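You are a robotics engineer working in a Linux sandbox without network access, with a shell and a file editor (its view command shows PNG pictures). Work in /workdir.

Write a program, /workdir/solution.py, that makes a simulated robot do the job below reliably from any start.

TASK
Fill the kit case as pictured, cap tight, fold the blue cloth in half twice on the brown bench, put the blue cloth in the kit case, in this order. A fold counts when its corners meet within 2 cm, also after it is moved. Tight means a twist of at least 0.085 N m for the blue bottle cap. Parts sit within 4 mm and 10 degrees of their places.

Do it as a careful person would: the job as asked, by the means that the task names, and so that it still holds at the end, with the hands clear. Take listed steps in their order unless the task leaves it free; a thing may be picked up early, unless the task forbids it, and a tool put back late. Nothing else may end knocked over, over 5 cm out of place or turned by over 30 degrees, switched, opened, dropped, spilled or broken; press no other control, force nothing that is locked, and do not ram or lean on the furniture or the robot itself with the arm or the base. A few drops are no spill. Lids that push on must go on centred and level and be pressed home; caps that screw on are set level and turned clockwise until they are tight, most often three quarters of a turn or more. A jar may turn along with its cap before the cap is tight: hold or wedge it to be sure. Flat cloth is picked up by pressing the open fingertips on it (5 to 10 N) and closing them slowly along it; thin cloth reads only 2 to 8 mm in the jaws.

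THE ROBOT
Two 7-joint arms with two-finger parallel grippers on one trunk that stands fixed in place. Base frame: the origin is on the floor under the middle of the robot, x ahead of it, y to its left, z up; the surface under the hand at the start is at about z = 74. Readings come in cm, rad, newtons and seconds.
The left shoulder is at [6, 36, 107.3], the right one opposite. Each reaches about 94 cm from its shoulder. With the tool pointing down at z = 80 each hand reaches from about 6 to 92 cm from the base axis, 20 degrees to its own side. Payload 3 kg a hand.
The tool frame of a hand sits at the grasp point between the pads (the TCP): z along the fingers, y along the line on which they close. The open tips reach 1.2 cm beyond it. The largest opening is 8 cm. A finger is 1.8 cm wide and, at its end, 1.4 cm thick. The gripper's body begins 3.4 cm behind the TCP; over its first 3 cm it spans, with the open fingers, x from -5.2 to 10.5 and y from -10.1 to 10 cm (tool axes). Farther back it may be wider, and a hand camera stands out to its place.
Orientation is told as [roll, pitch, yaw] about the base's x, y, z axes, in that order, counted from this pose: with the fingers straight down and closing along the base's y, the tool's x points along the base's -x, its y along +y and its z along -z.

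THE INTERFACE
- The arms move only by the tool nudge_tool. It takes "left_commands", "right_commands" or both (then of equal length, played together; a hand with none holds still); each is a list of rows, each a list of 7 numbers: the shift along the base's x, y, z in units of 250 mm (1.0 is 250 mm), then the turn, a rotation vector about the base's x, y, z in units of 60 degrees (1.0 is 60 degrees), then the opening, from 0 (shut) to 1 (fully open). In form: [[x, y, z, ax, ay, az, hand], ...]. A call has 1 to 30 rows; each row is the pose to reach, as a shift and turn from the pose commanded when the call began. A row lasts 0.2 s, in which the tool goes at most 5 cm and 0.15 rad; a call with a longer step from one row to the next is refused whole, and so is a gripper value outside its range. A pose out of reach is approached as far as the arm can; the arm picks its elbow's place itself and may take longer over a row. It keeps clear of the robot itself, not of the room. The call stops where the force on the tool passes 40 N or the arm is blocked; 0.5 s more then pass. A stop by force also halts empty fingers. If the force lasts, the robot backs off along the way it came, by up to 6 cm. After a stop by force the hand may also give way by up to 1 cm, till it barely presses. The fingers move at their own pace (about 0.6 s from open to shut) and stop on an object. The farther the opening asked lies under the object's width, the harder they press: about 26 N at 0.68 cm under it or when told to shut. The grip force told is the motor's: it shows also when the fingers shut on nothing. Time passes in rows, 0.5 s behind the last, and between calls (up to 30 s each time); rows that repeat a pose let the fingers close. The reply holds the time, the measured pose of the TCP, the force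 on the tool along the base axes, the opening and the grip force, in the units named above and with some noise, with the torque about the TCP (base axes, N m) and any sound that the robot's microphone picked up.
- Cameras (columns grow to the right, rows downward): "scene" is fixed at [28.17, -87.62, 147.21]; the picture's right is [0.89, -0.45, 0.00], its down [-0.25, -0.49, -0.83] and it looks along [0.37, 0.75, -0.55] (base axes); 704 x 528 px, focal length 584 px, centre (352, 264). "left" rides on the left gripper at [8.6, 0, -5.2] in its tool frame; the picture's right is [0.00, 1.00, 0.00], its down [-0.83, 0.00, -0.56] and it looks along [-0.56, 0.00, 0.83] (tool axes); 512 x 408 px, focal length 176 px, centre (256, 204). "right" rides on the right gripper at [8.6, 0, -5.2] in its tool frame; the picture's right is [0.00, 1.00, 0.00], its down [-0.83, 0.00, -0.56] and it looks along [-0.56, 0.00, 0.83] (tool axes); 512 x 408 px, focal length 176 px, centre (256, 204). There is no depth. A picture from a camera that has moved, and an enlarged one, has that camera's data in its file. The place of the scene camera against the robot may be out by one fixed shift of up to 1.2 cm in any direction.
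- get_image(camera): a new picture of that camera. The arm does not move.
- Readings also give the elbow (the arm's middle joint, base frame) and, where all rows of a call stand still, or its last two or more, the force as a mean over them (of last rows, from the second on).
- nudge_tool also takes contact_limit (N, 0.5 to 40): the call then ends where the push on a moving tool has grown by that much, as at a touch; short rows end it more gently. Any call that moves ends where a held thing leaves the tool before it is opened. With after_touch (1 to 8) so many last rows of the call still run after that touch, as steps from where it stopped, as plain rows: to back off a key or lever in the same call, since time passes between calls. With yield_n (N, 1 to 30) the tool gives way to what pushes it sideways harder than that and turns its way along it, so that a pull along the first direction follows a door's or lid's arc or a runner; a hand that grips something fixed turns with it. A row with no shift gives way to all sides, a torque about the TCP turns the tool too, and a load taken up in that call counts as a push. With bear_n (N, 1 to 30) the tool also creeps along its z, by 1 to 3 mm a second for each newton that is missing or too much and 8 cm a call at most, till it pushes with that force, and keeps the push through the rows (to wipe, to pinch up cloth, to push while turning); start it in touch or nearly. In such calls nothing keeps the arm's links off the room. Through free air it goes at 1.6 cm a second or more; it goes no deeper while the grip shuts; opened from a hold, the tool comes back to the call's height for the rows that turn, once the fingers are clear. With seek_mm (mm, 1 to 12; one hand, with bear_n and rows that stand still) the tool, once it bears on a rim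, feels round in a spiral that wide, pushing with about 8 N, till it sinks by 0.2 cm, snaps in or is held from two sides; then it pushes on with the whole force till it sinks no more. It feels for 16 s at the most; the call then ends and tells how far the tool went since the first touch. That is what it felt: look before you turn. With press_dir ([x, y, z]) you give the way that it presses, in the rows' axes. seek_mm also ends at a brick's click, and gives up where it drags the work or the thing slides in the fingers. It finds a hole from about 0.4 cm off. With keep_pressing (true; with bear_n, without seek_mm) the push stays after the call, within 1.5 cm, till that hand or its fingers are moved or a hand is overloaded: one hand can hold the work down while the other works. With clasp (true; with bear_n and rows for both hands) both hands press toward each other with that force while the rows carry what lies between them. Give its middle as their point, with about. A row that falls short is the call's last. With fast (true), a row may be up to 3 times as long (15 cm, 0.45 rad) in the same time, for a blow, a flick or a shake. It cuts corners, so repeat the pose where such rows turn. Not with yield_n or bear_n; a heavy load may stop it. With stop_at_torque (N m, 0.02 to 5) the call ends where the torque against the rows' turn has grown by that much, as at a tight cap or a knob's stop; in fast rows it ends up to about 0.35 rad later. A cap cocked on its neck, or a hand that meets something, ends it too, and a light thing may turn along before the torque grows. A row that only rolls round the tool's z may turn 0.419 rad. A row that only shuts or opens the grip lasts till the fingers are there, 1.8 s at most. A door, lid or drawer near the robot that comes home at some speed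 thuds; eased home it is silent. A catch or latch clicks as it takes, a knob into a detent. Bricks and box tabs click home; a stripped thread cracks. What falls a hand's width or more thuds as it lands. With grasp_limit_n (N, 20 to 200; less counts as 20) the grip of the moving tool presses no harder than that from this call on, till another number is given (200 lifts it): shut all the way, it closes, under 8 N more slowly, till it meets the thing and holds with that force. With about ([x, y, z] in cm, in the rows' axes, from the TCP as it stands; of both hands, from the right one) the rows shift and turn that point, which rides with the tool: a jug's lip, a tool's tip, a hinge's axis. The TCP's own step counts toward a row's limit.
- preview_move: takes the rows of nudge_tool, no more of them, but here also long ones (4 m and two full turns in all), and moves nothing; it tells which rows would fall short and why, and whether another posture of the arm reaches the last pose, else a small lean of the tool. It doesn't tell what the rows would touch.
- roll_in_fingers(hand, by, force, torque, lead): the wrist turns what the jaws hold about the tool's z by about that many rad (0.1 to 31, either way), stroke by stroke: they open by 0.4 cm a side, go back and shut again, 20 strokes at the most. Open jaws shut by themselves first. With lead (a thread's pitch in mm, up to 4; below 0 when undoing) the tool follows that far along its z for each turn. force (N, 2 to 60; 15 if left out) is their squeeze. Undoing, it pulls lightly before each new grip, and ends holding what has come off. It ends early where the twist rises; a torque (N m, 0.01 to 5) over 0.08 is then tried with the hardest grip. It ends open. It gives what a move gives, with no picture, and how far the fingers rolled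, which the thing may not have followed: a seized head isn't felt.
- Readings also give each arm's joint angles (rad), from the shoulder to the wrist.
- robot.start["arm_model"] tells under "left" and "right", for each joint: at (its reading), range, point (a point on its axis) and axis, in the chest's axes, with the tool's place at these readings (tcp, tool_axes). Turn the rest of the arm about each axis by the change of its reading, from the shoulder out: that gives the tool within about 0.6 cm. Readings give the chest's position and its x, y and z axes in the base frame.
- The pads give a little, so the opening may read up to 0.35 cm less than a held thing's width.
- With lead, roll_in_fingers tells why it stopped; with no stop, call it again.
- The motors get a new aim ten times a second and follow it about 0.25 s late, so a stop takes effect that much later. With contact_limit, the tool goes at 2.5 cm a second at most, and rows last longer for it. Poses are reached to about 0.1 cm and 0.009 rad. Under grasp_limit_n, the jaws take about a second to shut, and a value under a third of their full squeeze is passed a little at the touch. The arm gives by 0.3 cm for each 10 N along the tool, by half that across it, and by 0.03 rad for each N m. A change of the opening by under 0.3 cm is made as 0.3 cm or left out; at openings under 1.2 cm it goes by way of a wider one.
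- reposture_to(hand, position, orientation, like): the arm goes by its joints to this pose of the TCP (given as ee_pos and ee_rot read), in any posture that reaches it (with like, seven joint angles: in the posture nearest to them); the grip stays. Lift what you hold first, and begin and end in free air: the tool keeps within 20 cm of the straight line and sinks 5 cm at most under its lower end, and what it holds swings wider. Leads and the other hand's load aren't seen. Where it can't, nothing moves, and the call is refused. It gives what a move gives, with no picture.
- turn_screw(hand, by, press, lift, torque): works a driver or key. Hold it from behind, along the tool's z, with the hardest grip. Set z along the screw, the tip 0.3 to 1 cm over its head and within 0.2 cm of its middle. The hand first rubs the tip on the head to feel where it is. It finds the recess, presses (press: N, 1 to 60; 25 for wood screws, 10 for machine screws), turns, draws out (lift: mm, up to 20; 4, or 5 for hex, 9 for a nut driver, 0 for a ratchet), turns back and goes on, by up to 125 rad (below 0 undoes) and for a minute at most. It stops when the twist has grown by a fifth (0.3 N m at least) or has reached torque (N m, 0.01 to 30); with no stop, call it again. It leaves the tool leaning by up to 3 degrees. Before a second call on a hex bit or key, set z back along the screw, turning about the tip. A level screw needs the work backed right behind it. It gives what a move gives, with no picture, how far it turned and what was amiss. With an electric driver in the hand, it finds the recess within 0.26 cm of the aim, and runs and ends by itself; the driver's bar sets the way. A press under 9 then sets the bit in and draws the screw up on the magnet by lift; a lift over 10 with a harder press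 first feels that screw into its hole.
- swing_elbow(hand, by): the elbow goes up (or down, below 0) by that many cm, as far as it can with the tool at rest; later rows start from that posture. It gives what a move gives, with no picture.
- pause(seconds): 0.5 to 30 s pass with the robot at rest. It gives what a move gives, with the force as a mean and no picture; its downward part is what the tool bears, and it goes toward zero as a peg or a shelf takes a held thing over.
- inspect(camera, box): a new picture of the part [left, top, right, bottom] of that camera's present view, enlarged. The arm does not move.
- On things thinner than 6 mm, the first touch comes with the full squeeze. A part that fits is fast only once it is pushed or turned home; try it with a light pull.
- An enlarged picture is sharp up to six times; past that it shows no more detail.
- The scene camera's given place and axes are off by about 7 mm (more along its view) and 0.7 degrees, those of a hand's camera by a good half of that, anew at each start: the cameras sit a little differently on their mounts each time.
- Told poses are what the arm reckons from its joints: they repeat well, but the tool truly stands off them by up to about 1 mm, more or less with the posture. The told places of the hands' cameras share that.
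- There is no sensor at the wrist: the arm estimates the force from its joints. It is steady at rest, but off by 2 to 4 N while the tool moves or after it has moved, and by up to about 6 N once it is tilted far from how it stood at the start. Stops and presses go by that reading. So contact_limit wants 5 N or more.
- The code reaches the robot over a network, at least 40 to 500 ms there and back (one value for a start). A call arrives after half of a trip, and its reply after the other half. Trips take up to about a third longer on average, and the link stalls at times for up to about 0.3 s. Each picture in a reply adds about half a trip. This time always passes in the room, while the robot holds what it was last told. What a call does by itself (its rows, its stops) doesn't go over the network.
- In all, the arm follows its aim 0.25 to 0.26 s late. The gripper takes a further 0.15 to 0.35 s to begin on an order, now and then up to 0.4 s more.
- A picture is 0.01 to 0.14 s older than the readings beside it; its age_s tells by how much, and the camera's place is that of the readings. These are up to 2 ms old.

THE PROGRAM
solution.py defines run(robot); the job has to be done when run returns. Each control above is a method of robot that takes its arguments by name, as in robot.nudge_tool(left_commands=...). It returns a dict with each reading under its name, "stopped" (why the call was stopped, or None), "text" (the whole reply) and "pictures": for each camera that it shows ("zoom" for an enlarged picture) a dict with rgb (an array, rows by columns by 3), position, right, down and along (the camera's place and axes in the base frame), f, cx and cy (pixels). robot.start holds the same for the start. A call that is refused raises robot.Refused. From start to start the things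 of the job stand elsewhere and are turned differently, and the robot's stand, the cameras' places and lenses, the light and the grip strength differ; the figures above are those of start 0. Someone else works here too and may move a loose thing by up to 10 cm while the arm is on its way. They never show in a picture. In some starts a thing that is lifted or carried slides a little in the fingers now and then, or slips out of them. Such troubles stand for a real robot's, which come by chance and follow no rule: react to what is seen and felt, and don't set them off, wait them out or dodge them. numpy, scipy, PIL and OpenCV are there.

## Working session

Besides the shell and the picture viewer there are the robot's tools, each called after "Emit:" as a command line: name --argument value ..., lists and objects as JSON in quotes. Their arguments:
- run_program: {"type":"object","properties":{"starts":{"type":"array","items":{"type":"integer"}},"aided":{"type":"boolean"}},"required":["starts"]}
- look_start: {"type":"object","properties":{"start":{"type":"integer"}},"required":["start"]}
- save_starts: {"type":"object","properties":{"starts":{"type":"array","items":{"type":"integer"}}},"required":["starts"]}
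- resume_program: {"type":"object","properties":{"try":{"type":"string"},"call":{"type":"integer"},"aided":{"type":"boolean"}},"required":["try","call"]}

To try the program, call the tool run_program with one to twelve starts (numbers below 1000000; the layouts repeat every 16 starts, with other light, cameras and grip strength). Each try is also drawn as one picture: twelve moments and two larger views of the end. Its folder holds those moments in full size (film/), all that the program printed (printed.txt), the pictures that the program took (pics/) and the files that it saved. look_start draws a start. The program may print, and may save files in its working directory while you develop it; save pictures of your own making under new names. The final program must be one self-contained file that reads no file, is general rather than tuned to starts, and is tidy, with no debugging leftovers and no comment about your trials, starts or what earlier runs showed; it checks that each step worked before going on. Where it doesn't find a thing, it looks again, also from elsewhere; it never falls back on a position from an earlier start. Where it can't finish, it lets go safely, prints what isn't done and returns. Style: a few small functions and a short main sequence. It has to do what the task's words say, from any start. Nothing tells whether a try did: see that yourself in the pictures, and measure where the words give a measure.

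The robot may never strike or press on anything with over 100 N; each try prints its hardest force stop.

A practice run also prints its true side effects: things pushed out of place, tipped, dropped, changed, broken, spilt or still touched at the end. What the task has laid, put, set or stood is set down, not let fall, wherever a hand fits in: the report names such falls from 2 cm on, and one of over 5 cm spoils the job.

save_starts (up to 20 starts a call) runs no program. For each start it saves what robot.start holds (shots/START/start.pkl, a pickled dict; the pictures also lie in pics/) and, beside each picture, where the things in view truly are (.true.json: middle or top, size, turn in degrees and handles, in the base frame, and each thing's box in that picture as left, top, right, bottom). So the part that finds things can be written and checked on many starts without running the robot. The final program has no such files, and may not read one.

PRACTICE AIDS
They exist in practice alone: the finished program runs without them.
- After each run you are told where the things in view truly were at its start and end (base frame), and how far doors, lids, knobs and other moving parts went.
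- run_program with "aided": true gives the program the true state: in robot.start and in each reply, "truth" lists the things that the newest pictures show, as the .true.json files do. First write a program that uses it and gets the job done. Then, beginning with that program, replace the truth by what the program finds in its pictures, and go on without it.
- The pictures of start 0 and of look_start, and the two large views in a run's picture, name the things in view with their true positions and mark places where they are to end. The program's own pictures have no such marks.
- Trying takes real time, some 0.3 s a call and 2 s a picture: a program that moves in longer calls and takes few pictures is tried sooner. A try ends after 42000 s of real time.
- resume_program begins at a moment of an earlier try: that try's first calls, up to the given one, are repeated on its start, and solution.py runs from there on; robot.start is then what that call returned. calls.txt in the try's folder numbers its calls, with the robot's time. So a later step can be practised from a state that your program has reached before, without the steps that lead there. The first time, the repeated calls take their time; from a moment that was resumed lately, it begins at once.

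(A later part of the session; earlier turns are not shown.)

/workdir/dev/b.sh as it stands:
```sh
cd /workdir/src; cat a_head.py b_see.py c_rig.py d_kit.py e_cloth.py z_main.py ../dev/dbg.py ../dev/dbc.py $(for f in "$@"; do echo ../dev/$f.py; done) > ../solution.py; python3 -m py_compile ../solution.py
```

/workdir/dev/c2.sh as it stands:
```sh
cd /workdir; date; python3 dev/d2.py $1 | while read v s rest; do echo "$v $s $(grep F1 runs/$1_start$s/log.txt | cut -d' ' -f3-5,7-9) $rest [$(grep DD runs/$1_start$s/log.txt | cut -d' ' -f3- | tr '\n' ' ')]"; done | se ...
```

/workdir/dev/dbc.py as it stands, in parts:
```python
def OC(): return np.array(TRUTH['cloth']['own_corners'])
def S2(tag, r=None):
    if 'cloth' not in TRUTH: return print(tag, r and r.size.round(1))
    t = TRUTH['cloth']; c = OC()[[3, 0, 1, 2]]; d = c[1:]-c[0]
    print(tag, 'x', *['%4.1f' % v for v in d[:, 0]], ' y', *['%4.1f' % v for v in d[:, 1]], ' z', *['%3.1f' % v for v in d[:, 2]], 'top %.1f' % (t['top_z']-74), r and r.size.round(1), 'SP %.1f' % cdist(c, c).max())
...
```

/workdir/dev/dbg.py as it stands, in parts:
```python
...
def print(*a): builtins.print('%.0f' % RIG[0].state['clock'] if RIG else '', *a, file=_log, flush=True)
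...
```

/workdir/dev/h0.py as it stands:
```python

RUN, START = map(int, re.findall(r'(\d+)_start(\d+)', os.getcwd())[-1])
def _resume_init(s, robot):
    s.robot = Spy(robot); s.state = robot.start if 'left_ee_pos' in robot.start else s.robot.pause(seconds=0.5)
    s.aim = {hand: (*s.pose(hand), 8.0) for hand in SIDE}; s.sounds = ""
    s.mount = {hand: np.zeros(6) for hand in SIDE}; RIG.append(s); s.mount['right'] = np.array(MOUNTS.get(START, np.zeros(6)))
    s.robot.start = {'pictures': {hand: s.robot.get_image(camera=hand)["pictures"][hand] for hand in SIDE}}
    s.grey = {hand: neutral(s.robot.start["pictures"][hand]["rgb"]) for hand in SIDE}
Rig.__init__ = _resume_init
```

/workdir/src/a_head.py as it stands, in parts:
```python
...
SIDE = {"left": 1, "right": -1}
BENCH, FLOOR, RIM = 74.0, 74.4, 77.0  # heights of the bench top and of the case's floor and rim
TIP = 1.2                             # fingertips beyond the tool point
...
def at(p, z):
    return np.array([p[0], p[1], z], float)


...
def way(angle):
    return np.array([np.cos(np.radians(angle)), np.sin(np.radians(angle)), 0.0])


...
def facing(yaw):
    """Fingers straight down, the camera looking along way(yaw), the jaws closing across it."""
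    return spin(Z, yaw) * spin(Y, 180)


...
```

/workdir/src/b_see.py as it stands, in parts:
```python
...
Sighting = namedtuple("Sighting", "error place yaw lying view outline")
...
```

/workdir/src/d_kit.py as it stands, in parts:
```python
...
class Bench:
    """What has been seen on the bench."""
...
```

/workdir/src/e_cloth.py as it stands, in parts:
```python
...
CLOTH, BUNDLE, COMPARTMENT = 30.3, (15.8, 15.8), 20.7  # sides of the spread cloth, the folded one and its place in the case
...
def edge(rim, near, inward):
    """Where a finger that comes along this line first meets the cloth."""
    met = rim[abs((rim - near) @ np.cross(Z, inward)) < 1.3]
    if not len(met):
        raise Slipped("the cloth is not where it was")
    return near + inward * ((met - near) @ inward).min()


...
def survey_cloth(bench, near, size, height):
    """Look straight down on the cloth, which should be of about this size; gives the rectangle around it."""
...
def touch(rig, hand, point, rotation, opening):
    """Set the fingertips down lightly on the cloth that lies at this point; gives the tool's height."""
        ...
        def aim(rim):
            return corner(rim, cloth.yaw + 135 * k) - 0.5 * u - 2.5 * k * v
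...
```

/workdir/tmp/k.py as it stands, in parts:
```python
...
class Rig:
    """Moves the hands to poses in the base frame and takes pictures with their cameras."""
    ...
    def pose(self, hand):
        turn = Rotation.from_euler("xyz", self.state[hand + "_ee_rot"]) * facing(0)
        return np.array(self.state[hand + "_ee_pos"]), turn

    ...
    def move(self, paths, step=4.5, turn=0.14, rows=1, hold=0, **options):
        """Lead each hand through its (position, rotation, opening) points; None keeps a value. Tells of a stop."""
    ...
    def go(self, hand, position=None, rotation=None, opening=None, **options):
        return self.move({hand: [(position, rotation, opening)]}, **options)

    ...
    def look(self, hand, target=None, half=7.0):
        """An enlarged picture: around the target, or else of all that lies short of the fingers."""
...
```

Emit:
run_program --starts '[0,4,10,12,17,20,26,29,32,33,44,45]' --aided true

```text
start 0: the program ran to its end; ended at 303 s after 140 calls; force stops 0; side effects: none; picture: runs/186_start0/film.png
truly, at the start (base frame, cm): silver dip bottle middle [71.6, 45.4, 77.6], turned 162.0 degrees; red polish pot middle [42.6, 40.7, 76.1], turned 57.0 degrees; round brush middle [70.7, 36.8, 79.2], turned 89.0 degrees; blue bottle cap middle [42.3, 31.1, 74.8], turned 29.0 degrees; white pot lid middle [52.6, 33.1, 74.5], turned 79.0 degrees; blue cloth middle [51.8, 6.5, 74.0], its own corners [[35.5, 21.6, 74.1], [36.8, -8.7, 74.1], [67.1, -8.0, 74.1], [65.9, 22.2, 74.1]], 100% lying open; brown bench top [64.0, 8.0, 74.0], turned -90.0 degrees; kit case top [46.0, -22.0, 74.4], turned -90.0 degrees; brush block middle [70.7, 36.8, 75.2], turned -91.0 degrees; kit case middle [49.0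, -22.0, 75.5], turned -90.0 degrees
truly, at the end (base frame, cm): silver dip bottle middle [71.6, 45.4, 77.6], turned 162.0 degrees; red polish pot middle [42.6, 40.7, 76.1], turned 57.0 degrees; round brush middle [70.7, 36.8, 79.2], turned 89.0 degrees; blue bottle cap middle [42.3, 31.1, 74.8], turned 29.0 degrees; white pot lid middle [52.6, 33.1, 74.5], turned 79.0 degrees; blue cloth middle [45.1, -24.0, 74.9], its own corners [[37.5, -17.4, 74.6], [37.9, -17.4, 75.3], [36.3, -18.9, 74.8], [37.6, -17.3, 74.5]], 27% lying open; brown bench top [64.0, 8.0, 74.0], turned -90.0 degrees; kit case top [46.0, -22.0, 74.4], turned -90.0 degrees; kit case middle [49.0, -22.0, 75.5], turned -90.0 degrees; care kit leaflet middle [84.4, -3.9, 87.3], turned -85.0 degrees; brush block middle [70.7, 36.8, 75.2], turned -91.0 degrees

start 4: the program ran to its end; ended at 248 s after 117 calls; force stops 0; side effects: none; picture: runs/186_start4/film.png
truly, at the start (base frame, cm): silver dip bottle middle [42.5, 38.1, 77.6], turned -62.0 degrees; red polish pot middle [51.6, 26.2, 76.1], turned -141.0 degrees; round brush middle [58.8, 34.0, 79.2], turned 97.0 degrees; blue bottle cap middle [57.8, 27.0, 74.8], turned -94.0 degrees; white pot lid middle [41.2, 30.8, 74.5], turned 141.0 degrees; blue cloth middle [49.1, 2.2, 74.0], its own corners [[33.4, 17.9, 74.1], [33.5, -12.3, 74.1], [63.8, -12.9, 74.1], [63.8, 17.4, 74.1]], 100% lying open; brown bench top [64.0, 3.0, 74.0], turned -90.0 degrees; kit case top [46.0, -27.0, 74.4], turned -90.0 degrees; brush block middle [58.8, 34.0, 75.2], turned -83.0 degrees; kit case middle [49.0, -27.0, 75.5], turned -90.0 degrees; care kit leaflet middle [85.4, 14.3, 87.3], turned -95.0 degrees
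truly, at the end (base frame, cm): silver dip bottle middle [42.5, 38.1, 77.6], turned -62.0 degrees; red polish pot middle [51.6, 26.2, 76.1], turned -141.0 degrees; round brush middle [58.8, 34.0, 79.2], turned 97.0 degrees; blue bottle cap middle [57.8, 27.0, 74.8], turned -94.0 degrees; white pot lid middle [41.2, 30.8, 74.5], turned 141.0 degrees; blue cloth middle [45.8, -28.4, 74.9], its own corners [[38.1, -21.5, 74.6], [38.8, -21.6, 75.0], [38.6, -21.6, 75.1], [38.7, -21.4, 74.5]], 26% lying open; brown bench top [64.0, 3.0, 74.0], turned -90.0 degrees; kit case top [46.0, -27.0, 74.4], turned -90.0 degrees; kit case middle [49.0, -27.0, 75.5], turned -90.0 degrees; brush block middle [58.8, 34.0, 75.2], turned -83.0 degrees

start 10: the program ran to its end; ended at 342 s after 144 calls; force stops 0; side effects: none; picture: runs/186_start10/film.png
truly, at the start (base frame, cm): silver dip bottle middle [39.0, 36.8, 77.6], turned -144.0 degrees; red polish pot middle [48.9, 32.5, 76.1], turned -74.0 degrees; round brush middle [51.5, 39.3, 79.2], turned 96.0 degrees; blue bottle cap middle [42.9, 53.5, 74.8], turned 52.0 degrees; white pot lid middle [35.7, 28.7, 74.5], turned -115.0 degrees; blue cloth middle [53.0, 6.7, 74.0], its own corners [[36.9, 22.0, 74.1], [37.7, -8.2, 74.1], [68.1, -8.0, 74.1], [67.3, 22.2, 74.1]], 100% lying open; brown bench top [64.0, 8.0, 74.0], turned -90.0 degrees; kit case top [46.0, -22.0, 74.4], turned -90.0 degrees; brush block middle [51.5, 39.3, 75.2], turned -84.0 degrees; kit case middle [49.0, -22.0, 75.5], turned -90.0 degrees
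truly, at the end (base frame, cm): silver dip bottle middle [39.0, 36.8, 77.6], turned -144.0 degrees; red polish pot middle [48.9, 32.5, 76.1], turned -74.0 degrees; round brush middle [51.5, 39.3, 79.2], turned 96.0 degrees; blue bottle cap middle [42.9, 53.5, 74.8], turned 52.0 degrees; white pot lid middle [35.7, 28.7, 74.5], turned -115.0 degrees; blue cloth middle [45.5, -24.0, 74.9], its own corners [[37.8, -17.3, 74.6], [38.5, -17.3, 75.0], [37.7, -17.8, 75.0], [38.0, -17.2, 74.6]], 26% lying open; brown bench top [64.0, 8.0, 74.0], turned -90.0 degrees; kit case top [46.0, -22.0, 74.4], turned -90.0 degrees; kit case middle [49.0, -22.0, 75.5], turned -90.0 degrees; brush block middle [51.5, 39.3, 75.2], turned -84.0 degrees

start 12: the program ran to its end; ended at 277 s after 112 calls; force stops 0; side effects: none; picture: runs/186_start12/film.png
truly, at the start (base frame, cm): silver dip bottle middle [64.6, 27.9, 77.6], turned -18.0 degrees; red polish pot middle [48.7, 21.5, 76.1], turned 161.0 degrees; round brush middle [70.7, 20.5, 79.2], turned 67.0 degrees; blue bottle cap middle [58.5, 32.6, 74.8], turned -101.0 degrees; white pot lid middle [44.9, 28.4, 74.5], turned -148.0 degrees; blue cloth middle [49.7, -7.0, 74.0], its own corners [[31.3, 5.4, 74.1], [37.2, -24.3, 74.1], [67.1, -18.9, 74.1], [61.2, 10.8, 74.1]], 100% lying open; brown bench top [64.0, -7.0, 74.0], turned -90.0 degrees; kit case top [46.0, -37.0, 74.4], turned -90.0 degrees; brush block middle [70.7, 20.5, 75.2], turned -113.0 degrees; care kit leaflet middle [84.4, -12.3, 87.3], turned -87.0 degrees; kit case middle [49.0, -37.0, 75.5], turned -90.0 degrees
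truly, at the end (base frame, cm): silver dip bottle middle [64.6, 27.9, 77.6], turned -18.0 degrees; red polish pot middle [48.7, 21.5, 76.1], turned 161.0 degrees; round brush middle [70.7, 20.5, 79.2], turned 67.0 degrees; blue bottle cap middle [58.5, 32.6, 74.8], turned -101.0 degrees; white pot lid middle [44.9, 28.4, 74.5], turned -148.0 degrees; blue cloth middle [46.0, -38.4, 74.9], its own corners [[38.1, -31.8, 74.6], [39.0, -31.8, 75.1], [38.7, -31.8, 75.3], [38.5, -31.6, 74.5]], 26% lying open; brown bench top [64.0, -7.0, 74.0], turned -90.0 degrees; kit case top [46.0, -37.0, 74.4], turned -90.0 degrees; kit case middle [49.0, -37.0, 75.5], turned -90.0 degrees; care kit leaflet middle [84.4, -12.3, 87.3], turned -87.0 degrees

start 17: the program ran to its end; ended at 304 s after 154 calls; force stops 0; side effects: none; picture: runs/186_start17/film.png
truly, at the start (base frame, cm): silver dip bottle middle [55.4, 30.1, 77.6], turned 78.0 degrees; red polish pot middle [65.5, 22.0, 76.1], turned 85.0 degrees; round brush middle [71.9, 18.4, 79.2], turned 70.0 degrees; blue bottle cap middle [52.2, 22.5, 74.8], turned 43.0 degrees; white pot lid middle [76.3, 31.2, 74.5], turned -166.0 degrees; blue cloth middle [60.6, -1.2, 74.0], its own corners [[44.3, 13.9, 74.1], [45.5, -16.3, 74.1], [75.9, -15.7, 74.1], [74.7, 14.5, 74.1]], 100% lying open; brown bench top [79.0, -2.0, 74.0], turned -90.0 degrees; kit case top [61.0, -32.0, 74.4], turned -90.0 degrees; kit case middle [64.0, -32.0, 75.5], turned -90.0 degrees; brush block middle [71.9, 18.4, 75.2], turned -110.0 degrees; care kit leaflet middle [99.2, -2.7, 87.3], turned -89.0 degrees
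truly, at the end (base frame, cm): silver dip bottle middle [55.4, 30.1, 77.6], turned 78.0 degrees; red polish pot middle [65.5, 22.0, 76.1], turned 85.0 degrees; round brush middle [71.9, 18.4, 79.2], turned 70.0 degrees; blue bottle cap middle [52.2, 22.5, 74.8], turned 43.0 degrees; white pot lid middle [76.3, 31.2, 74.5], turned -166.0 degrees; blue cloth middle [60.8, -32.5, 75.0], its own corners [[53.4, -25.9, 74.5], [54.3, -24.5, 75.5], [53.7, -25.0, 75.4], [54.3, -25.9, 74.5]], 26% lying open; brown bench top [79.0, -2.0, 74.0], turned -90.0 degrees; kit case top [61.0, -32.0, 74.4], turned -90.0 degrees; kit case middle [64.0, -32.0, 75.5], turned -90.0 degrees

start 20: the program ran to its end; ended at 226 s after 113 calls; force stops 0; side effects: none; picture: runs/186_start20/film.png
truly, at the start (base frame, cm): silver dip bottle middle [42.5, 38.1, 77.6], turned -62.0 degrees; red polish pot middle [51.6, 26.2, 76.1], turned -141.0 degrees; round brush middle [58.8, 34.0, 79.2], turned 97.0 degrees; blue bottle cap middle [57.8, 26.9, 74.8], turned -94.0 degrees; white pot lid middle [41.2, 30.7, 74.5], turned 141.0 degrees; blue cloth middle [49.1, 2.2, 74.0], its own corners [[33.4, 17.9, 74.1], [33.5, -12.4, 74.1], [63.8, -12.9, 74.1], [63.8, 17.4, 74.1]], 100% lying open; brown bench top [64.0, 3.0, 74.0], turned -90.0 degrees; kit case top [46.0, -27.0, 74.4], turned -90.0 degrees; brush block middle [58.8, 34.0, 75.2], turned -83.0 degrees; kit case middle [49.0, -27.0, 75.5], turned -90.0 degrees
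truly, at the end (base frame, cm): silver dip bottle middle [42.5, 38.1, 77.6], turned -62.0 degrees; red polish pot middle [51.6, 26.2, 76.1], turned -141.0 degrees; round brush middle [58.8, 34.0, 79.2], turned 97.0 degrees; blue bottle cap middle [57.8, 26.9, 74.8], turned -94.0 degrees; white pot lid middle [41.2, 30.7, 74.5], turned 141.0 degrees; blue cloth middle [45.8, -28.1, 74.9], its own corners [[38.0, -21.4, 74.6], [38.6, -21.5, 75.2], [38.6, -21.3, 75.3], [38.4, -21.2, 74.5]], 25% lying open; brown bench top [64.0, 3.0, 74.0], turned -90.0 degrees; kit case top [46.0, -27.0, 74.4], turned -90.0 degrees; kit case middle [49.0, -27.0, 75.5], turned -90.0 degrees; brush block middle [58.8, 34.0, 75.2], turned -83.0 degrees

start 26: the program ran to its end; ended at 337 s after 136 calls; force stops 0; side effects: none; picture: runs/186_start26/film.png
truly, at the start (base frame, cm): silver dip bottle middle [39.0, 36.7, 77.6], turned -144.0 degrees; red polish pot middle [48.9, 32.5, 76.1], turned -74.0 degrees; round brush middle [51.5, 39.3, 79.2], turned 96.0 degrees; blue bottle cap middle [42.9, 53.5, 74.8], turned 52.0 degrees; white pot lid middle [35.7, 28.6, 74.5], turned -115.0 degrees; blue cloth middle [53.0, 6.7, 74.0], its own corners [[36.9, 22.0, 74.1], [37.7, -8.2, 74.1], [68.1, -8.0, 74.1], [67.3, 22.2, 74.1]], 100% lying open; brown bench top [64.0, 8.0, 74.0], turned -90.0 degrees; kit case top [46.0, -22.0, 74.4], turned -90.0 degrees; care kit leaflet middle [82.1, 19.5, 87.3], turned -103.0 degrees; kit case middle [49.0, -22.0, 75.5], turned -90.0 degrees; brush block middle [51.5, 39.3, 75.2], turned -84.0 degrees
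truly, at the end (base frame, cm): silver dip bottle middle [39.0, 36.7, 77.6], turned -144.0 degrees; red polish pot middle [48.9, 32.5, 76.1], turned -74.0 degrees; round brush middle [51.5, 39.3, 79.2], turned 96.0 degrees; blue bottle cap middle [42.9, 53.5, 74.8], turned 52.0 degrees; white pot lid middle [35.7, 28.6, 74.5], turned -115.0 degrees; blue cloth middle [45.4, -24.1, 74.9], its own corners [[37.4, -17.8, 74.6], [38.0, -17.8, 74.8], [37.4, -18.3, 74.8], [37.4, -17.8, 74.5]], 27% lying open; brown bench top [64.0, 8.0, 74.0], turned -90.0 degrees; kit case top [46.0, -22.0, 74.4], turned -90.0 degrees; kit case middle [49.0, -22.0, 75.5], turned -90.0 degrees; brush block middle [51.5, 39.3, 75.2], turned -84.0 degrees

start 29: the program ran to its end; ended at 234 s after 114 calls; force stops 0; side effects: none; picture: runs/186_start29/film.png
truly, at the start (base frame, cm): silver dip bottle middle [49.0, 33.4, 77.6], turned 43.0 degrees; red polish pot middle [53.9, 23.8, 76.1], turned -135.0 degrees; round brush middle [63.9, 19.2, 79.2], turned 95.0 degrees; blue bottle cap middle [47.2, 21.2, 74.8], turned 39.0 degrees; white pot lid middle [64.5, 34.8, 74.5], turned 169.0 degrees; blue cloth middle [57.0, -3.2, 74.0], its own corners [[39.2, 10.2, 74.1], [43.6, -19.8, 74.1], [73.7, -16.0, 74.1], [69.4, 13.9, 74.1]], 100% lying open; brown bench top [69.0, -2.0, 74.0], turned -90.0 degrees; kit case top [51.0, -32.0, 74.4], turned -90.0 degrees; kit case middle [54.0, -32.0, 75.5], turned -90.0 degrees; brush block middle [63.9, 19.2, 75.2], turned -85.0 degrees; care kit leaflet middle [88.5, 1.6, 87.3], turned -79.0 degrees
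truly, at the end (base frame, cm): silver dip bottle middle [49.0, 33.4, 77.6], turned 43.0 degrees; red polish pot middle [53.9, 23.8, 76.1], turned -135.0 degrees; round brush middle [63.9, 19.2, 79.2], turned 95.0 degrees; blue bottle cap middle [47.2, 21.2, 74.8], turned 39.0 degrees; white pot lid middle [64.5, 34.8, 74.5], turned 169.0 degrees; blue cloth middle [50.6, -33.8, 74.9], its own corners [[42.7, -27.2, 74.6], [43.5, -27.2, 75.1], [42.9, -27.6, 75.1], [42.8, -27.2, 74.5]], 26% lying open; brown bench top [69.0, -2.0, 74.0], turned -90.0 degrees; kit case top [51.0, -32.0, 74.4], turned -90.0 degrees; kit case middle [54.0, -32.0, 75.5], turned -90.0 degrees

start 32: the program ran to its end; ended at 256 s after 111 calls; force stops 0; side effects: none; picture: runs/186_start32/film.png
truly, at the start (base frame, cm): silver dip bottle middle [71.6, 45.4, 77.6], turned 162.0 degrees; red polish pot middle [42.6, 40.7, 76.1], turned 57.0 degrees; round brush middle [70.7, 36.8, 79.2], turned 89.0 degrees; blue bottle cap middle [42.3, 31.1, 74.8], turned 29.0 degrees; white pot lid middle [52.6, 33.1, 74.5], turned 79.0 degrees; blue cloth middle [51.8, 6.5, 74.0], its own corners [[35.5, 21.6, 74.1], [36.8, -8.7, 74.1], [67.1, -8.0, 74.1], [65.9, 22.2, 74.1]], 100% lying open; brown bench top [64.0, 8.0, 74.0], turned -90.0 degrees; kit case top [46.0, -22.0, 74.4], turned -90.0 degrees; brush block middle [70.7, 36.8, 75.2], turned -91.0 degrees; kit case middle [49.0, -22.0, 75.5], turned -90.0 degrees
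truly, at the end (base frame, cm): silver dip bottle middle [71.6, 45.4, 77.6], turned 162.0 degrees; red polish pot middle [42.6, 40.7, 76.1], turned 57.0 degrees; round brush middle [70.7, 36.8, 79.2], turned 89.0 degrees; blue bottle cap middle [42.3, 31.1, 74.8], turned 29.0 degrees; white pot lid middle [52.6, 33.1, 74.5], turned 79.0 degrees; blue cloth middle [46.0, -22.9, 74.9], its own corners [[38.7, -16.2, 74.6], [39.2, -15.7, 74.8], [38.3, -16.1, 75.0], [37.8, -16.2, 74.5]], 27% lying open; brown bench top [64.0, 8.0, 74.0], turned -90.0 degrees; kit case top [46.0, -22.0, 74.4], turned -90.0 degrees; kit case middle [49.0, -22.0, 75.5], turned -90.0 degrees; care kit leaflet middle [84.4, -3.9, 87.3], turned -85.0 degrees; brush block middle [70.7, 36.8, 75.2], turned -91.0 degrees

start 33: the program ran to its end; ended at 303 s after 146 calls; force stops 0; side effects: none; picture: runs/186_start33/film.png
truly, at the start (base frame, cm): silver dip bottle middle [55.4, 30.1, 77.6], turned 78.0 degrees; red polish pot middle [65.5, 22.0, 76.1], turned 85.0 degrees; round brush middle [71.9, 18.4, 79.2], turned 70.0 degrees; blue bottle cap middle [52.2, 22.5, 74.8], turned 43.0 degrees; white pot lid middle [76.3, 31.2, 74.5], turned -166.0 degrees; blue cloth middle [60.6, -1.2, 74.0], its own corners [[44.3, 13.9, 74.1], [45.5, -16.3, 74.1], [75.9, -15.7, 74.1], [74.7, 14.5, 74.1]], 100% lying open; brown bench top [79.0, -2.0, 74.0], turned -90.0 degrees; kit case top [61.0, -32.0, 74.4], turned -90.0 degrees; brush block middle [71.9, 18.4, 75.2], turned -110.0 degrees; kit case middle [64.0, -32.0, 75.5], turned -90.0 degrees
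truly, at the end (base frame, cm): silver dip bottle middle [55.4, 30.1, 77.6], turned 78.0 degrees; red polish pot middle [65.5, 22.0, 76.1], turned 85.0 degrees; round brush middle [71.9, 18.4, 79.2], turned 70.0 degrees; blue bottle cap middle [52.2, 22.5, 74.8], turned 43.0 degrees; white pot lid middle [76.3, 31.2, 74.5], turned -166.0 degrees; blue cloth middle [60.7, -33.7, 74.8], its own corners [[53.0, -27.1, 74.5], [53.8, -27.1, 74.8], [53.0, -27.2, 74.9], [52.3, -27.2, 74.5]], 27% lying open; brown bench top [79.0, -2.0, 74.0], turned -90.0 degrees; kit case top [61.0, -32.0, 74.4], turned -90.0 degrees; kit case middle [64.0, -32.0, 75.5], turned -90.0 degrees

start 44: the program ran to its end; ended at 238 s after 113 calls; force stops 0; side effects: none; picture: runs/186_start44/film.png
truly, at the start (base frame, cm): silver dip bottle middle [64.6, 27.8, 77.6], turned -18.0 degrees; red polish pot middle [48.7, 21.5, 76.1], turned 161.0 degrees; round brush middle [70.7, 20.5, 79.2], turned 67.0 degrees; blue bottle cap middle [58.5, 32.6, 74.8], turned -101.0 degrees; white pot lid middle [44.9, 28.4, 74.5], turned -148.0 degrees; blue cloth middle [49.7, -7.0, 74.0], its own corners [[31.3, 5.4, 74.1], [37.2, -24.3, 74.1], [67.1, -18.9, 74.1], [61.2, 10.8, 74.1]], 100% lying open; brown bench top [64.0, -7.0, 74.0], turned -90.0 degrees; kit case top [46.0, -37.0, 74.4], turned -90.0 degrees; brush block middle [70.7, 20.5, 75.2], turned -113.0 degrees; kit case middle [49.0, -37.0, 75.5], turned -90.0 degrees; care kit leaflet middle [84.4, -12.4, 87.3], turned -87.0 degrees
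truly, at the end (base frame, cm): silver dip bottle middle [64.6, 27.8, 77.6], turned -18.0 degrees; red polish pot middle [48.7, 21.5, 76.1], turned 161.0 degrees; round brush middle [70.7, 20.5, 79.2], turned 67.0 degrees; blue bottle cap middle [58.5, 32.6, 74.8], turned -101.0 degrees; white pot lid middle [44.9, 28.4, 74.5], turned -148.0 degrees; blue cloth middle [45.8, -38.6, 74.9], its own corners [[38.1, -32.0, 74.7], [38.5, -32.0, 75.0], [38.1, -32.2, 75.2], [37.8, -32.0, 74.6]], 26% lying open; brown bench top [64.0, -7.0, 74.0], turned -90.0 degrees; kit case top [46.0, -37.0, 74.4], turned -90.0 degrees; kit case middle [49.0, -37.0, 75.5], turned -90.0 degrees; care kit leaflet middle [84.4, -12.4, 87.3], turned -87.0 degrees

start 45: the program ran to its end; ended at 262 s after 115 calls; force stops 0; side effects: none; picture: runs/186_start45/film.png
truly, at the start (base frame, cm): silver dip bottle middle [49.0, 33.4, 77.6], turned 43.0 degrees; red polish pot middle [53.9, 23.8, 76.1], turned -135.0 degrees; round brush middle [63.9, 19.2, 79.2], turned 95.0 degrees; blue bottle cap middle [47.2, 21.2, 74.8], turned 39.0 degrees; white pot lid middle [64.5, 34.8, 74.5], turned 169.0 degrees; blue cloth middle [57.0, -3.2, 74.0], its own corners [[39.2, 10.2, 74.1], [43.6, -19.8, 74.1], [73.7, -16.0, 74.1], [69.4, 13.9, 74.1]], 100% lying open; brown bench top [69.0, -2.0, 74.0], turned -90.0 degrees; kit case top [51.0, -32.0, 74.4], turned -90.0 degrees; brush block middle [63.9, 19.2, 75.2], turned -85.0 degrees; kit case middle [54.0, -32.0, 75.5], turned -90.0 degrees; care kit leaflet middle [88.5, 1.6, 87.3], turned -79.0 degrees
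truly, at the end (base frame, cm): silver dip bottle middle [49.0, 33.4, 77.6], turned 43.0 degrees; red polish pot middle [53.9, 23.8, 76.1], turned -135.0 degrees; round brush middle [63.9, 19.2, 79.2], turned 95.0 degrees; blue bottle cap middle [47.2, 21.2, 74.8], turned 39.0 degrees; white pot lid middle [64.5, 34.8, 74.5], turned 169.0 degrees; blue cloth middle [50.9, -33.4, 74.8], its own corners [[43.8, -26.6, 74.6], [43.8, -26.6, 74.8], [43.4, -26.6, 75.1], [43.0, -26.6, 74.5]], 27% lying open; brown bench top [69.0, -2.0, 74.0], turned -90.0 degrees; kit case top [51.0, -32.0, 74.4], turned -90.0 degrees; kit case middle [54.0, -32.0, 75.5], turned -90.0 degrees
```

```bash
cd /workdir; sh dev/c2.sh 186
```

```text
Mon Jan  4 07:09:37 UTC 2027
0 0 L 9 -1 R 3 9 B 1 -6 -5|2 0 -3 =1.0 C 0 4 -2|-4 -4 -16 =1.7 t1.1/.14=.36 t0.5/.26=.67 s1.6 1.8 1.5 1.6 > -1 4 -14|-3 -3 -21 =2.6 > -1 3 -13|-2 -3 -18 =2.3 > 0 4 -15|-1 -2 -21 =2.8 > -1 3 -13|-1 -1 -16 =2.2 [86 89 86 83>100 103 100 91 ]
0 10 L 8 0 R 5 8 B 2 -4 -3|3 -2 -4 =1.1 C -1 6 0|-2 -3 -16 =1.6 t1.0/.15=.34 t0.6/.24=.38 s1.6 1.4 .9 .6 > -2 6 -8|-2 -3 -15 =1.9 > -2 5 -6|-2 -2 -10 =1.4 > -1 5 -4|-1 -2 -7 =1.0 > -2 5 -3|-1 -1 -6 =.9 [87 90 85 83>101 105 100 90 ]
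0 12 L -2 -3 R 8 3 B -5 -2 -4|-1 1 -3 =.8 C -3 6 0|-2 -3 -16 =1.7 t1.5/.11=.41 t0.6/.27=.63 s1.5 .2 > -4 5 2|-2 -2 -2 =1.0 [86 85 87 83>101 101 103 91 ]
0 4 L 1 0 R 5 6 B -3 -5 -5|2 3 0 =.8 C -5 1 -1|-1 -4 -14 =1.5 t1.3/.13=.33 t0.6/.26=.48 s1.5 .3 > -6 1 -1|-1 -2 -2 =.8 [83 86 87 84>100 102 104 90 ]
1 17 L -8 -7 R 10 1 B -10 -9 -14|-4 6 -2 =1.7 C -9 -1 -7|0 15 2 =1.9 t1.4/.10=.5 t1.2/.26=.53 s1.4 .9 .9 .7 > -8 0 -7|0 14 6 =1.9 > -9 -1 -7|0 14 7 =1.9 > -9 0 -6|0 14 7 =1.9 > -9 0 -6|0 14 9 =1.9 [82 78 88 80>94 90 101 91 ]
1 20 L 1 -4 R 5 6 B -5 -5 -8|0 1 -6 =1.3 C -4 2 0|-2 -4 -15 =1.7 t1.3/.08=.34 t0.7/.24=.57 s1.5 .2 > -4 2 2|-2 -3 -1 =.9 [85 85 86 78>102 102 103 91 ]
1 26 L 5 -1 R 5 7 B -1 -4 -6|1 -2 -5 =1.0 C 1 6 0|-1 -2 -16 =1.6 t1.3/.14=.45 t0.8/.24=.41 s1.6 .8 .8 .2 > 1 6 -1|0 0 -8 =1.1 > 0 6 -1|0 0 -7 =1.0 > 0 6 0|0 0 -5 =.8 [87 88 85 82>101 102 100 91 ]
1 29 L 4 -1 R 8 6 B -1 -4 -8|1 3 -4 =1.1 C -1 7 0|-1 -3 -14 =1.5 t1.6/.15=.33 t0.7/.27=.41 s1.4 .1 > -1 7 1|0 0 -4 =.9 [85 86 88 81>100 101 103 88 ]
2 32 L 10 -2 R 10 9 B 5 0 -8|0 1 -8 =1.7 C 9 12 2|-1 -1 -16 =1.8 t1.2/.14=.3 t0.3/.24=.38 s1.6 .4 > 9 14 5|0 5 1 =1.5 [87 87 88 81>102 102 103 88 ]
2 33 L 7 -2 R 8 9 B 3 -2 -7|1 -8 -12 =1.7 C 7 15 6|0 1 -13 =1.7 t1.6/.16=.44 t0.7/.22=.49 s1.4 1.1 .8 .3 > 7 15 6|1 1 -8 =1.5 > 7 15 5|1 2 -5 =1.5 > 7 15 7|1 1 0 =1.5 [92 93 84 80>104 105 98 91 ]
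2 44 L 9 -2 R 9 7 B 3 -1 -7|0 -5 -11 =1.6 C 3 8 2|-1 -2 -14 =1.5 t1.5/.13=.44 t0.8/.22=.53 s1.5 .3 > 3 7 3|0 0 -2 =.8 [90 90 85 79>104 104 101 92 ]
2 45 L 11 -1 R 8 9 B 4 -2 -9|2 -3 -8 =1.8 C 7 6 1|-1 -3 -15 =1.6 t1.6/.09=.26 t0.7/.19=.45 s1.5 .1 > 8 8 4|0 0 0 =.9 [88 90 85 80>102 104 100 90 ]
.24.22 .22.22 .23.23 .25.23 .21.21 .23.23 .22.22 .19.23 .23.21 .18.18 .21.21 .26.22 
```

```bash
cd /workdir; ls dev | tr '\n' ' '; cat dev/dbg.py | cut -c1-220; cat dev/dbc.py | cut -c1-260; ls runs/186_start0; head -3 runs/186_start0/log.txt; tail -32 runs/186_start0/calls.txt | tr '\n' ';'
```

```text
b.sh c.sh c1.sh c2.sh col.py d.py d2.py dbc.py dbg.py e1.py e10.py e11.py e12.py e13.py e14.py e15.py e2.py e3.py e4.py e5.py e6.py e7.py e8.py e9.py e_cloth_v1.py e_cloth_v10.py e_cloth_v2.py e_cloth_v3.py e_cloth_v4.py e_cloth_v5.py e_cloth_v6.py e_cloth_v7.py e_cloth_v8.py e_cloth_v9.py e_head.py f.sh f1.py f1p.py f2.py f3.py f4.py f5.py f6.py fallback_100.py film.py full.py g1.py g2.py grid.py h0.py h1.py h10.py h11.py h12.py h13.py h14.py h15.py h16.py h17.py h2.py h3.py h4.py h5.py h6.py h7.py h8.py h9.py j.sh k.sh k1.py k2.py kit.py l.sh l2.sh l8.py last.py lastn.py lastp.py lib0.py logs.sh m.py mk.py multi.py n1.py n2.py n3.py n4.py n5.py o1.py o2.py o3.py o4.py o5.py o6.py o7.py off.py p1.py pk.py pp.py ps.py r.py r.sh r1.py sh.py sheet.py side.py st.py sub.py t.sh t1.py t2.py t3.py t4.py t5.py t_m.py t_pk.py t_pk2.py t_w.py t_w2.py ta.py table.py tr.sh u.py u.sh u1.py v.py vis.py vs.py w1.py w2.py w3.py w4.py w5.py w6.py z.py 

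import os, builtins, functools
_log = open('log.txt', 'w'); TRUTH = {}; RIG = []
import re; VAR = int((re.findall(r'start(\d+)', os.getcwd()) or [0])[-1])//16
np.set_printoptions(precision=2, suppress=True, linewidth=200)
def print(*a): builtins.print('%.0f' % RIG[0].state['clock'] if RIG else '', *a, file=_log, flush=True)
def _note(r):
    for t in r.get('truth') or []:
        if 'centre' in t and t['name'] != 'brush block': TRUTH[t['name'].split()[-1]] = t
class Spy:
    def __init__(s, robot): s.r = robot; s.start = robot.start; s.Refused = robot.Refused; s.n = 0; _note(robot.start)
    def __getattr__(s, name):
        def call(**kw):
            r = getattr(s.r, name)(**kw); _note(r); s.n += 1
            st = r.get('stopped') or ''
            if st and 'as much as was asked' not in st and 'torque grew' not in st: print('STOP #%d' % s.n, st[:130])
            for l in r['text'].split('\n'):
                if l.startswith('heard') or 'out of reach' in l or 'seek_mm' in kw and ('felt' in l or 'sank' in l or 'seek' in l): print('  #%d' % s.n, l[:170])
            return r
        return call
_init = Rig.__init__
def _i(s, robot): _init(s, Spy(robot)); RIG.append(s)
Rig.__init__ = _i
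def wrap(owner, name, after=None, before=None):
    f = getattr(owner, name) if owner else globals()[name]
    def g(*a, **k):
        if before: before(*a)
        r = f(*a, **k)
        if after: after(r, *a)
        return r
    setattr(owner, name, g) if owner else globals().__setitem__(name, g)
def terr(n, p): return (p[:2]-TRUTH[n]['centre'][:2]) if n in TRUTH else p[:2]
def tstate(n): return '%s %s tilt %s yaw %s' % (n, TRUTH[n]['centre'], TRUTH[n]['tilt'], TRUTH[n]['yaw']) if n in TRUTH else n
HELD = {}
wrap(Rig, 'calibrate', lambda r, s, h, *a: r or print('CAL FAILED', h))
wrap(Bench, 'search', lambda r, s, n: TRUTH and np.abs(terr(n, r)).max() > 1 and print('search #%d' % s.rig.robot.n, n, terr(n, r)))
wrap(Bench, 'locate', lambda r, s, h, n: print('locate #%d' % s.rig.robot.n, h, n, *(('NONE', tstate(n)) if r is None else (terr(n, r[0].place), int(r[1]), 'LYING %.0f' % r[0].yaw if r[0].lying else ''))))
def _hold(r, rig, h, n, foot):
    p, R = rig.pose(h); d = R.inv().apply(r[1]) - foot
    if r[2] is None or abs(r[2]) > 3.5 or abs(d).max() > 0.25: print('  HOLD #%d' % rig.robot.n, n, d, r[2], *(('true', R.inv().apply(TRUTH[n]['centre']-p)+THINGS[n].height/2*Z-foot, TRUTH[n]['tilt']) if TRUTH else ()))
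wrap(None, 'check_hold', _hold)
LOWS = []; SEEN = []
wrap(None, 'lower', lambda r, *a: LOWS.append(r))
wrap(None, 'see_seat', lambda r, v, e, p: SEEN.append('%s %.2f' % ((r[0]-p)[:2], r[1])))
wrap(None, 'seat', lambda r, b, n, *a: print('  seat' if r and len(LOWS) < 4 else '  SEAT', n, r, len(LOWS), np.array(LOWS[-3:]), SEEN[-1]), lambda *a: LOWS.clear())
wrap(None, 'tight', lambda r, rig: r or print('  tight', r, rig.pose('right')[0]))
wrap(Bench, 'shows_packed', lambda r, s, n: r or print('  NOT PACKED', tstate(n)))
def _j(r, s, h):
    j = np.array(s.state[h + '_joint angles'])
    if max(abs(j[2]), abs(j[4])) > 0.7 and not np.allclose(HELD.get(h, 0), j, atol=.25): print('  JOINTS #%d' % s.robot.n, h, j); HELD[h] = j


def OC(): return np.array(TRUTH['cloth']['own_corners'])
def S2(tag, r=None):
    if 'cloth' not in TRUTH: return print(tag, r and r.size.round(1))
    t = TRUTH['cloth']; c = OC()[[3, 0, 1, 2]]; d = c[1:]-c[0]
    print(tag, 'x', *['%4.1f' % v for v in d[:, 0]], ' y', *['%4.1f' % v for v in d[:, 1]], ' z', *['%3.1f' % v for v in d[:, 2]], 'top %.1f' % (t['top_z']-74), r and r.size.round(1), 'SP %.1f' % cdist(c, c).max())
wrap(None, 'pinch', lambda r, rig, h, *a: print('  shut #%d' % rig.robot.n, h, HELD['t'] + '=%s' % rig.width(h)))
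wrap(None, 'unjam', lambda r, rig, h: print('  shut #%d UNJAM' % rig.robot.n, 'u%s' % rig.width(h)))
wrap(None, 'shortfall', lambda r, b: print('short %.1f' % r))
def _sv(r, b, near, size, h):
    if h == 0.3: print('f1err', *((OC()[0]-OC()[3]).round(1), (OC()[1]-OC()[2]).round(1)) if TRUTH else (), r.size.round(1))
    if h > 0.4: S2('case ' if h > 0.8 else 'fold2', r)
wrap(None, 'survey_cloth', _sv)
wrap(None, 'keep_cloth', None, lambda rig, *h: (rig.state['stopped'] or min(map(rig.width, h)) < 0.15) and print('keep #%d' % rig.robot.n, [rig.width(k) for k in h]))
def _tl(r, rig, h, point, rot, o):
    R = rig.pose(h)[1]; HELD['t'] = 't%.1f/%.2f' % (abs(np.degrees(np.arcsin(R.apply(Y)[2]))), r - point[2] - TIP)
wrap(None, 'touch', _tl)
calls.txt
film
film.png
log.txt
pics
printed.txt
solution.py
59 variant 0
84   shut #43 right t0.5/0.18=0.24
106   shut #54 left t0.4/0.14=0.22
109 247.1 s nudge_tool;110 248.0 s reposture_to;111 250.2 s nudge_tool;112 250.3 s inspect;113 252.2 s nudge_tool;114 254.7 s nudge_tool;115 256.7 s nudge_tool;116 259.6 s nudge_tool;117 260.6 s reposture_to;118 263.3 s nudge_tool;119 263.4 s inspect;120 265.2 s nudge_tool;121 267.7 s nudge_tool;122 269.8 s nudge_tool;123 272.7 s nudge_tool;124 273.6 s reposture_to;125 276.2 s nudge_tool;126 276.4 s inspect;127 278.2 s nudge_tool;128 280.7 s nudge_tool;129 282.9 s nudge_tool;130 285.8 s nudge_tool;131 286.7 s reposture_to;132 289.4 s nudge_tool;133 289.5 s inspect;134 291.3 s nudge_tool;135 293.8 s nudge_tool;136 295.8 s nudge_tool;137 298.7 s nudge_tool;138 299.6 s reposture_to;139 302.4 s nudge_tool;140 302.6 s inspect;
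```

```bash
cd /workdir; for d in runs/18[3456]_*; do n=$(grep -c " case " $d/log.txt); echo -n "${d#runs/}:$(tail -$((n*7-5)) $d/calls.txt | grep -c repos)/$((n-1)) " | sed 's/start//'; done; echo; cat dev/r.py dev/r.sh dev/r1.py | head -50
```

```text
183_0:3/3 183_1:3/3 183_10:3/3 183_11:1/1 183_2:1/1 183_3:1/1 183_4:1/1 183_5:1/1 183_6:3/3 183_7:6/3 183_8:3/3 183_9:0/3 184_322:2/2 184_323:3/3 184_324:4/4 184_325:3/3 184_326:4/4 184_327:4/2 184_328:0/4 184_329:4/4 184_332:3/3 184_333:3/3 184_334:2/2 184_335:6/3 185_0:4/4 185_10:4/4 185_12:0/3 185_17:4/4 185_20:4/4 185_26:3/3 185_29:1/1 185_32:0/4 185_33:4/4 185_4:1/1 185_44:3/3 185_45:3/3 186_0:4/4 186_10:4/4 186_12:0/1 186_17:4/4 186_20:1/1 186_26:3/3 186_29:1/1 186_32:0/1 186_33:3/3 186_4:1/1 186_44:1/1 186_45:1/1 

CUTS = (8, 4, 0)
def pinch(rig, hand, outside, v, rotation, span, depth, drag):
    mm = lambda a: ' '.join('%d' % round(10 * x) for x in a); out = []
    def show(tag):
        rig.look(hand, outside + 12 * v, 10); c = OC()[[3, 0, 1, 2]]; HELD.setdefault('c0', c); d = c - HELD['c0']
        out.append('%s %s|%s' % (tag, mm(d[:, 0]), mm(d[:, 1])))
    z = touch(rig, hand, outside + span / 2 * v, rotation, span); show('touch')
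    rig.go(hand, at(outside + span / 2 * v, z), hold=1); pin = outside + (span + drag) * v
    rig.go(hand, at(pin - span / 2 * v, z), step=0.2); show('drag')
    for a, b in zip(CUTS, CUTS[1:]):
        st = rig.move({hand: [(at(pin - w / 2 * v, z - depth), rotation, max(0, 0.4 * np.floor(w / 0.4 - 0.01))) for w in np.linspace(a, b, 1 + int(7.5 * (a - b)))]}, hold=3, contact_limit=25); show('w%d%s' % (b, '!' * bool(st)))
    rig.go(hand, at(pin, z + 0.3), rotation, 0, hold=2); show('up'); print('; '.join(out[1:]), rig.width(hand))
    return pin
def run(robot):
    robot.start['pictures'] = {h: robot.get_image(camera=h)['pictures'][h] for h in SIDE}
    rig = Rig(robot); rig.look('right'); bench = Bench(rig); middle = np.array(TRUTH['cloth']['centre']); bench.find_case(); P['asides'] = ()
    stow(bench, middle)
cd /workdir/src; cat a_head.py b_see.py c_rig.py d_kit.py z_main.py ../dev/dbg.py ../dev/g2.py ../dev/h0.py ../dev/$1.py > ../solution.py; python3 -m py_compile ../solution.py
def camera_pose(h):
    p, R = g.pos(h), g.rot(h)
    return p+R.apply([8.6, 0, -5.2]), R.apply([0, 1, 0]), R.apply([-.83, 0, -.56]), R.apply([-.56, 0, .83])
def peek(h, point, half):
    c, r, d, a = camera_pose(h); q = np.asarray(point)-c; z = q@a
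    u, v, w = 256+175.7*(q@r)/z, 204+175.7*(q@d)/z, max(43, 175.7*half/z)
    return g.call('inspect', camera=h, box=[int(max(0, u-w)), int(max(0, v-.797*w)), int(min(512, u+w)), int(min(408, v+.797*w))])
def TT(*names):
    for n in names:
        t = g.truth[n]; print('   ', n, t['centre'], 'yaw', t['yaw'], 'tilt', t['tilt'], t['foot_top_z'], {k: v for k, v in t.items() if k not in ('name', 'centre', 'size', 'yaw', 'tilt', 'foot_top_z', 'box')})
def at(n): return np.array(g.truth[n]['centre'][:2])
BOT, CAP, POT, LID, BRU = 'silver dip bottle', 'blue bottle cap', 'red polish pot', 'white pot lid', 'round brush'
SHOULDER = {'left': np.array([6., 36]), 'right': np.array([6., -36])}
PARTS = {BOT: (3.4, 7.2, 4.4), CAP: (2.5, 1.6, 1.45), POT: (3.9, 4.3, 4.05), LID: (4.1, 1., 1.4), BRU: (1.3, 9.4, 6.5)}
HOLE = {BOT: (10.35, 6.44), POT: (10.35, -.5), BRU: (10.35, -6.93)}
done = set()
def boxgap(a, b, a0, a1, w): return np.hypot(np.maximum(0, np.maximum(a0-a, a-a1)), np.maximum(0, abs(b)-w))
def room(n, xy, yaw):
    w, H, z = PARTS[n]; gaps = [3]
    obs = [(at(k), PARTS[k][0]/2, PARTS[k][1]) for k in PARTS if k != n and k not in done]+([(at('brush block'), 3.2, 2.5)] if n != BRU or np.linalg.norm(xy-at('brush block')) > 1 else [])
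    for p, r, top in obs:
        a, b = -(p-xy)@dirn(yaw), (p-xy)@dirn(yaw+90)
        gaps.append(min(boxgap(a, b, -1.2, 1.2, w/2+3.6), np.hypot(a, b)-w/2)-r)
        if top > z+2.8: gaps.append(min(boxgap(a, b, -4.5, 4, 10.1), boxgap(a, b, 0, 10.5, 3))-r)
    return min(gaps)
def best_yaw(n, xy, like): return max(range(-135, 106, 15), key=lambda y: room(n, xy, y)-abs(y-like)/200)
def spot(n):
    c = C(); pts = [np.array([x, y]) for x in np.arange(E+7, E+36, 2.) for y in np.arange(c[:, 1].max()+5, 45, 2.)]
    pts = [p for p in pts if np.linalg.norm(p-SHOULDER['right']) < 77 and np.linalg.norm(p-SHOULDER['left']) > 30]
    return max(pts, key=lambda p: room(n, p, best_yaw(n, p, 45))-np.linalg.norm(p-SHOULDER['right'])/30)
def park(h):
```

```bash
cd /workdir; cat > dev/s1.py <<'E'

def run(robot):
    robot.start['pictures'] = {h: robot.get_image(camera=h)['pictures'][h] for h in SIDE}
    rig = Rig(robot); rig.look('right'); bench = Bench(rig); home = at(TRUTH['cloth']['centre'], BENCH)
    bench.foam = Sighting(0, home + 13.35 * X, 0, False, None, None); rig.wandered = lambda h: False; rig.choose = lambda h: None
    mm = lambda a: ' '.join('%d' % round(10 * x) for x in a)
    bundle = survey_cloth(bench, home, BUNDLE, 0.9); c0 = OC()[[3, 0, 1, 2]]
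    def show(tag):
        f = rig.state['right_contact_force']; rig.look('right', rig.pose('right')[0] + 2 * Y - Z, 9); d = OC()[[3, 0, 1, 2]] - c0
        print(tag, mm(d[:, 0]), '|', mm(d[:, 1]), 'z %.2f' % (rig.pose('right')[0][2] - TIP - FLOOR), np.round(f, 1), np.round(rig.state['right_moment'], 2))
    yaw = bundle.yaw - 5; u, v = way(yaw), way(yaw + 90)
    point = edge(bundle.rim, at(bundle.middle - 4 * u, FLOOR), v) + 4.2 * v
    rig.move({'right': [(point + h * Z, facing(yaw), 4) for h in (7.5, 4.5)]}); show('above')
    z = touch(rig, "right", point, facing(yaw), 4); show('touch')
    for k in (1, 2, 3):
        rig.go("right", at(point + 1.25 * k / 3 * v, z + 0.06 * k / 3), opening=4 + 2.5 * k / 3, rows=3, hold=1); show('open')
    bundle = survey_cloth(bench, home, BUNDLE, 0.9)
E
sh dev/b.sh s1
```

```text
(no output)
```

Emit:
resume_program --try "186_start0" --call 112 --aided true

```text
start 0: the program ran to its end; ended at 270 s after 19 calls; force stops 0; side effects: none; picture: runs/187_start0/film.png
truly, at the start (base frame, cm): silver dip bottle middle [71.6, 45.4, 77.6], turned 162.0 degrees; red polish pot middle [42.6, 40.7, 76.1], turned 57.0 degrees; round brush middle [70.7, 36.8, 79.2], turned 89.0 degrees; blue bottle cap middle [42.3, 31.1, 74.8], turned 29.0 degrees; white pot lid middle [52.6, 33.1, 74.5], turned 79.0 degrees; blue cloth middle [51.8, 6.5, 74.0], its own corners [[35.5, 21.6, 74.1], [36.8, -8.7, 74.1], [67.1, -8.0, 74.1], [65.9, 22.2, 74.1]], 100% lying open; brown bench top [64.0, 8.0, 74.0], turned -90.0 degrees; kit case top [46.0, -22.0, 74.4], turned -90.0 degrees; brush block middle [70.7, 36.8, 75.2], turned -91.0 degrees; kit case middle [49.0, -22.0, 75.5], turned -90.0 degrees
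truly, at the end (base frame, cm): silver dip bottle middle [71.6, 45.4, 77.6], turned 162.0 degrees; red polish pot middle [42.6, 40.7, 76.1], turned 57.0 degrees; round brush middle [70.7, 36.8, 79.2], turned 89.0 degrees; blue bottle cap middle [42.3, 31.1, 74.8], turned 29.0 degrees; white pot lid middle [52.6, 33.1, 74.5], turned 79.0 degrees; blue cloth middle [45.8, -22.9, 74.9], its own corners [[38.2, -16.2, 74.6], [38.7, -16.2, 75.1], [38.1, -16.6, 75.2], [38.2, -15.9, 74.5]], 25% lying open; brown bench top [64.0, 8.0, 74.0], turned -90.0 degrees; kit case top [46.0, -22.0, 74.4], turned -90.0 degrees; kit case middle [49.0, -22.0, 75.5], turned -90.0 degrees; care kit leaflet middle [84.4, -3.9, 87.3], turned -85.0 degrees; brush block middle [70.7, 36.8, 75.2], turned -91.0 degrees
```

```bash
cd /workdir; d=$(ls -d runs/* | tail -1); echo $d; cat $d/log.txt; cat dev/ps.py; ls $d/pics/*.png | wc -l
```

```text
runs/187_start0
253 case  x  0.0  0.4 -0.2  y -0.4 -0.4 -1.6  z 0.1 0.8 0.5 top 3.5 [16.2 15.2] SP 1.7
255 above 0 0 0 0 | 0 0 0 0 z 3.26 [-1.  -0.2  0.5] [-0.07 -0.1   0.01]
261 touch 0 -1 0 -2 | 0 0 0 1 z 0.49 [0.3 0.4 2.9] [-0.04 -0.05  0.03]
263 open -1 -1 0 -2 | -1 0 0 3 z 0.49 [0.6 0.2 1.6] [-0.17 -0.04  0.07]
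265 open -1 -1 0 1 | -1 0 0 9 z 0.51 [0.1 0.6 2. ] [-0.14 -0.12 -0.04]
267 open -1 -1 0 0 | -1 0 0 8 z 0.53 [-0.1  1.5  0.9] [-0.12 -0.05 -0.19]
269 case  x  0.0  0.5 -0.1  y -0.3 -0.3 -0.7  z 0.1 0.6 0.7 top 3.3 [16.2 15.1] SP 1.0
import sys,glob,cv2,numpy as np
W=int(sys.argv[1]); cols=1600//W
fs=sorted(glob.glob(f'/workdir/runs/{sys.argv[2]}*/pics/*zoom.png'))
if len(sys.argv)>3: fs=[fs[int(i)] for i in sys.argv[3].split(',')]
ims=[cv2.resize(cv2.imread(f),(W,W*4//5),interpolation=cv2.INTER_AREA) for f in fs]
cols=min(cols,len(ims))
while len(ims)%cols: ims.append(ims[0]*0)
cv2.imwrite('/workdir/tmp/a.png',np.vstack([np.hstack(ims[i:i+cols]) for i in range(0,len(ims),cols)]))
11
```

```bash
cd /workdir; cat > dev/s2.py <<'E'

def run(robot):
    robot.start['pictures'] = {h: robot.get_image(camera=h)['pictures'][h] for h in SIDE}
    rig = Rig(robot); rig.look('right'); c0 = OC()[[3, 0, 1, 2]]; S2('case')
    mm = lambda a: ' '.join('%d' % round(10 * x) for x in a)
    def show(tag):
        f = rig.state['right_contact_force']; rig.look('right', rig.pose('right')[0] + 2 * Y - Z, 9); d = OC()[[3, 0, 1, 2]] - c0
        print(tag, mm(d[:, 0]), '|', mm(d[:, 1]), 'z %.2f' % (rig.pose('right')[0][2] - TIP - FLOOR), np.round(f, 1), np.round(rig.state['right_moment'], 2), rig.pose('right')[0], np.degrees(rig.state['right_ee_rot']))
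    show('touch'); p, R = rig.pose('right'); rig.aim['right'] = (p, R, 4)
    rig.go("right", p + 1.25 * R.apply(Y) + 0.06 * Z, opening=6.5, rows=8, hold=3); show('open')
    rig.go("right", rig.aim['right'][0] + 3 * Z); show('up')
E
sh dev/b.sh s2
```

```text
(no output)
```

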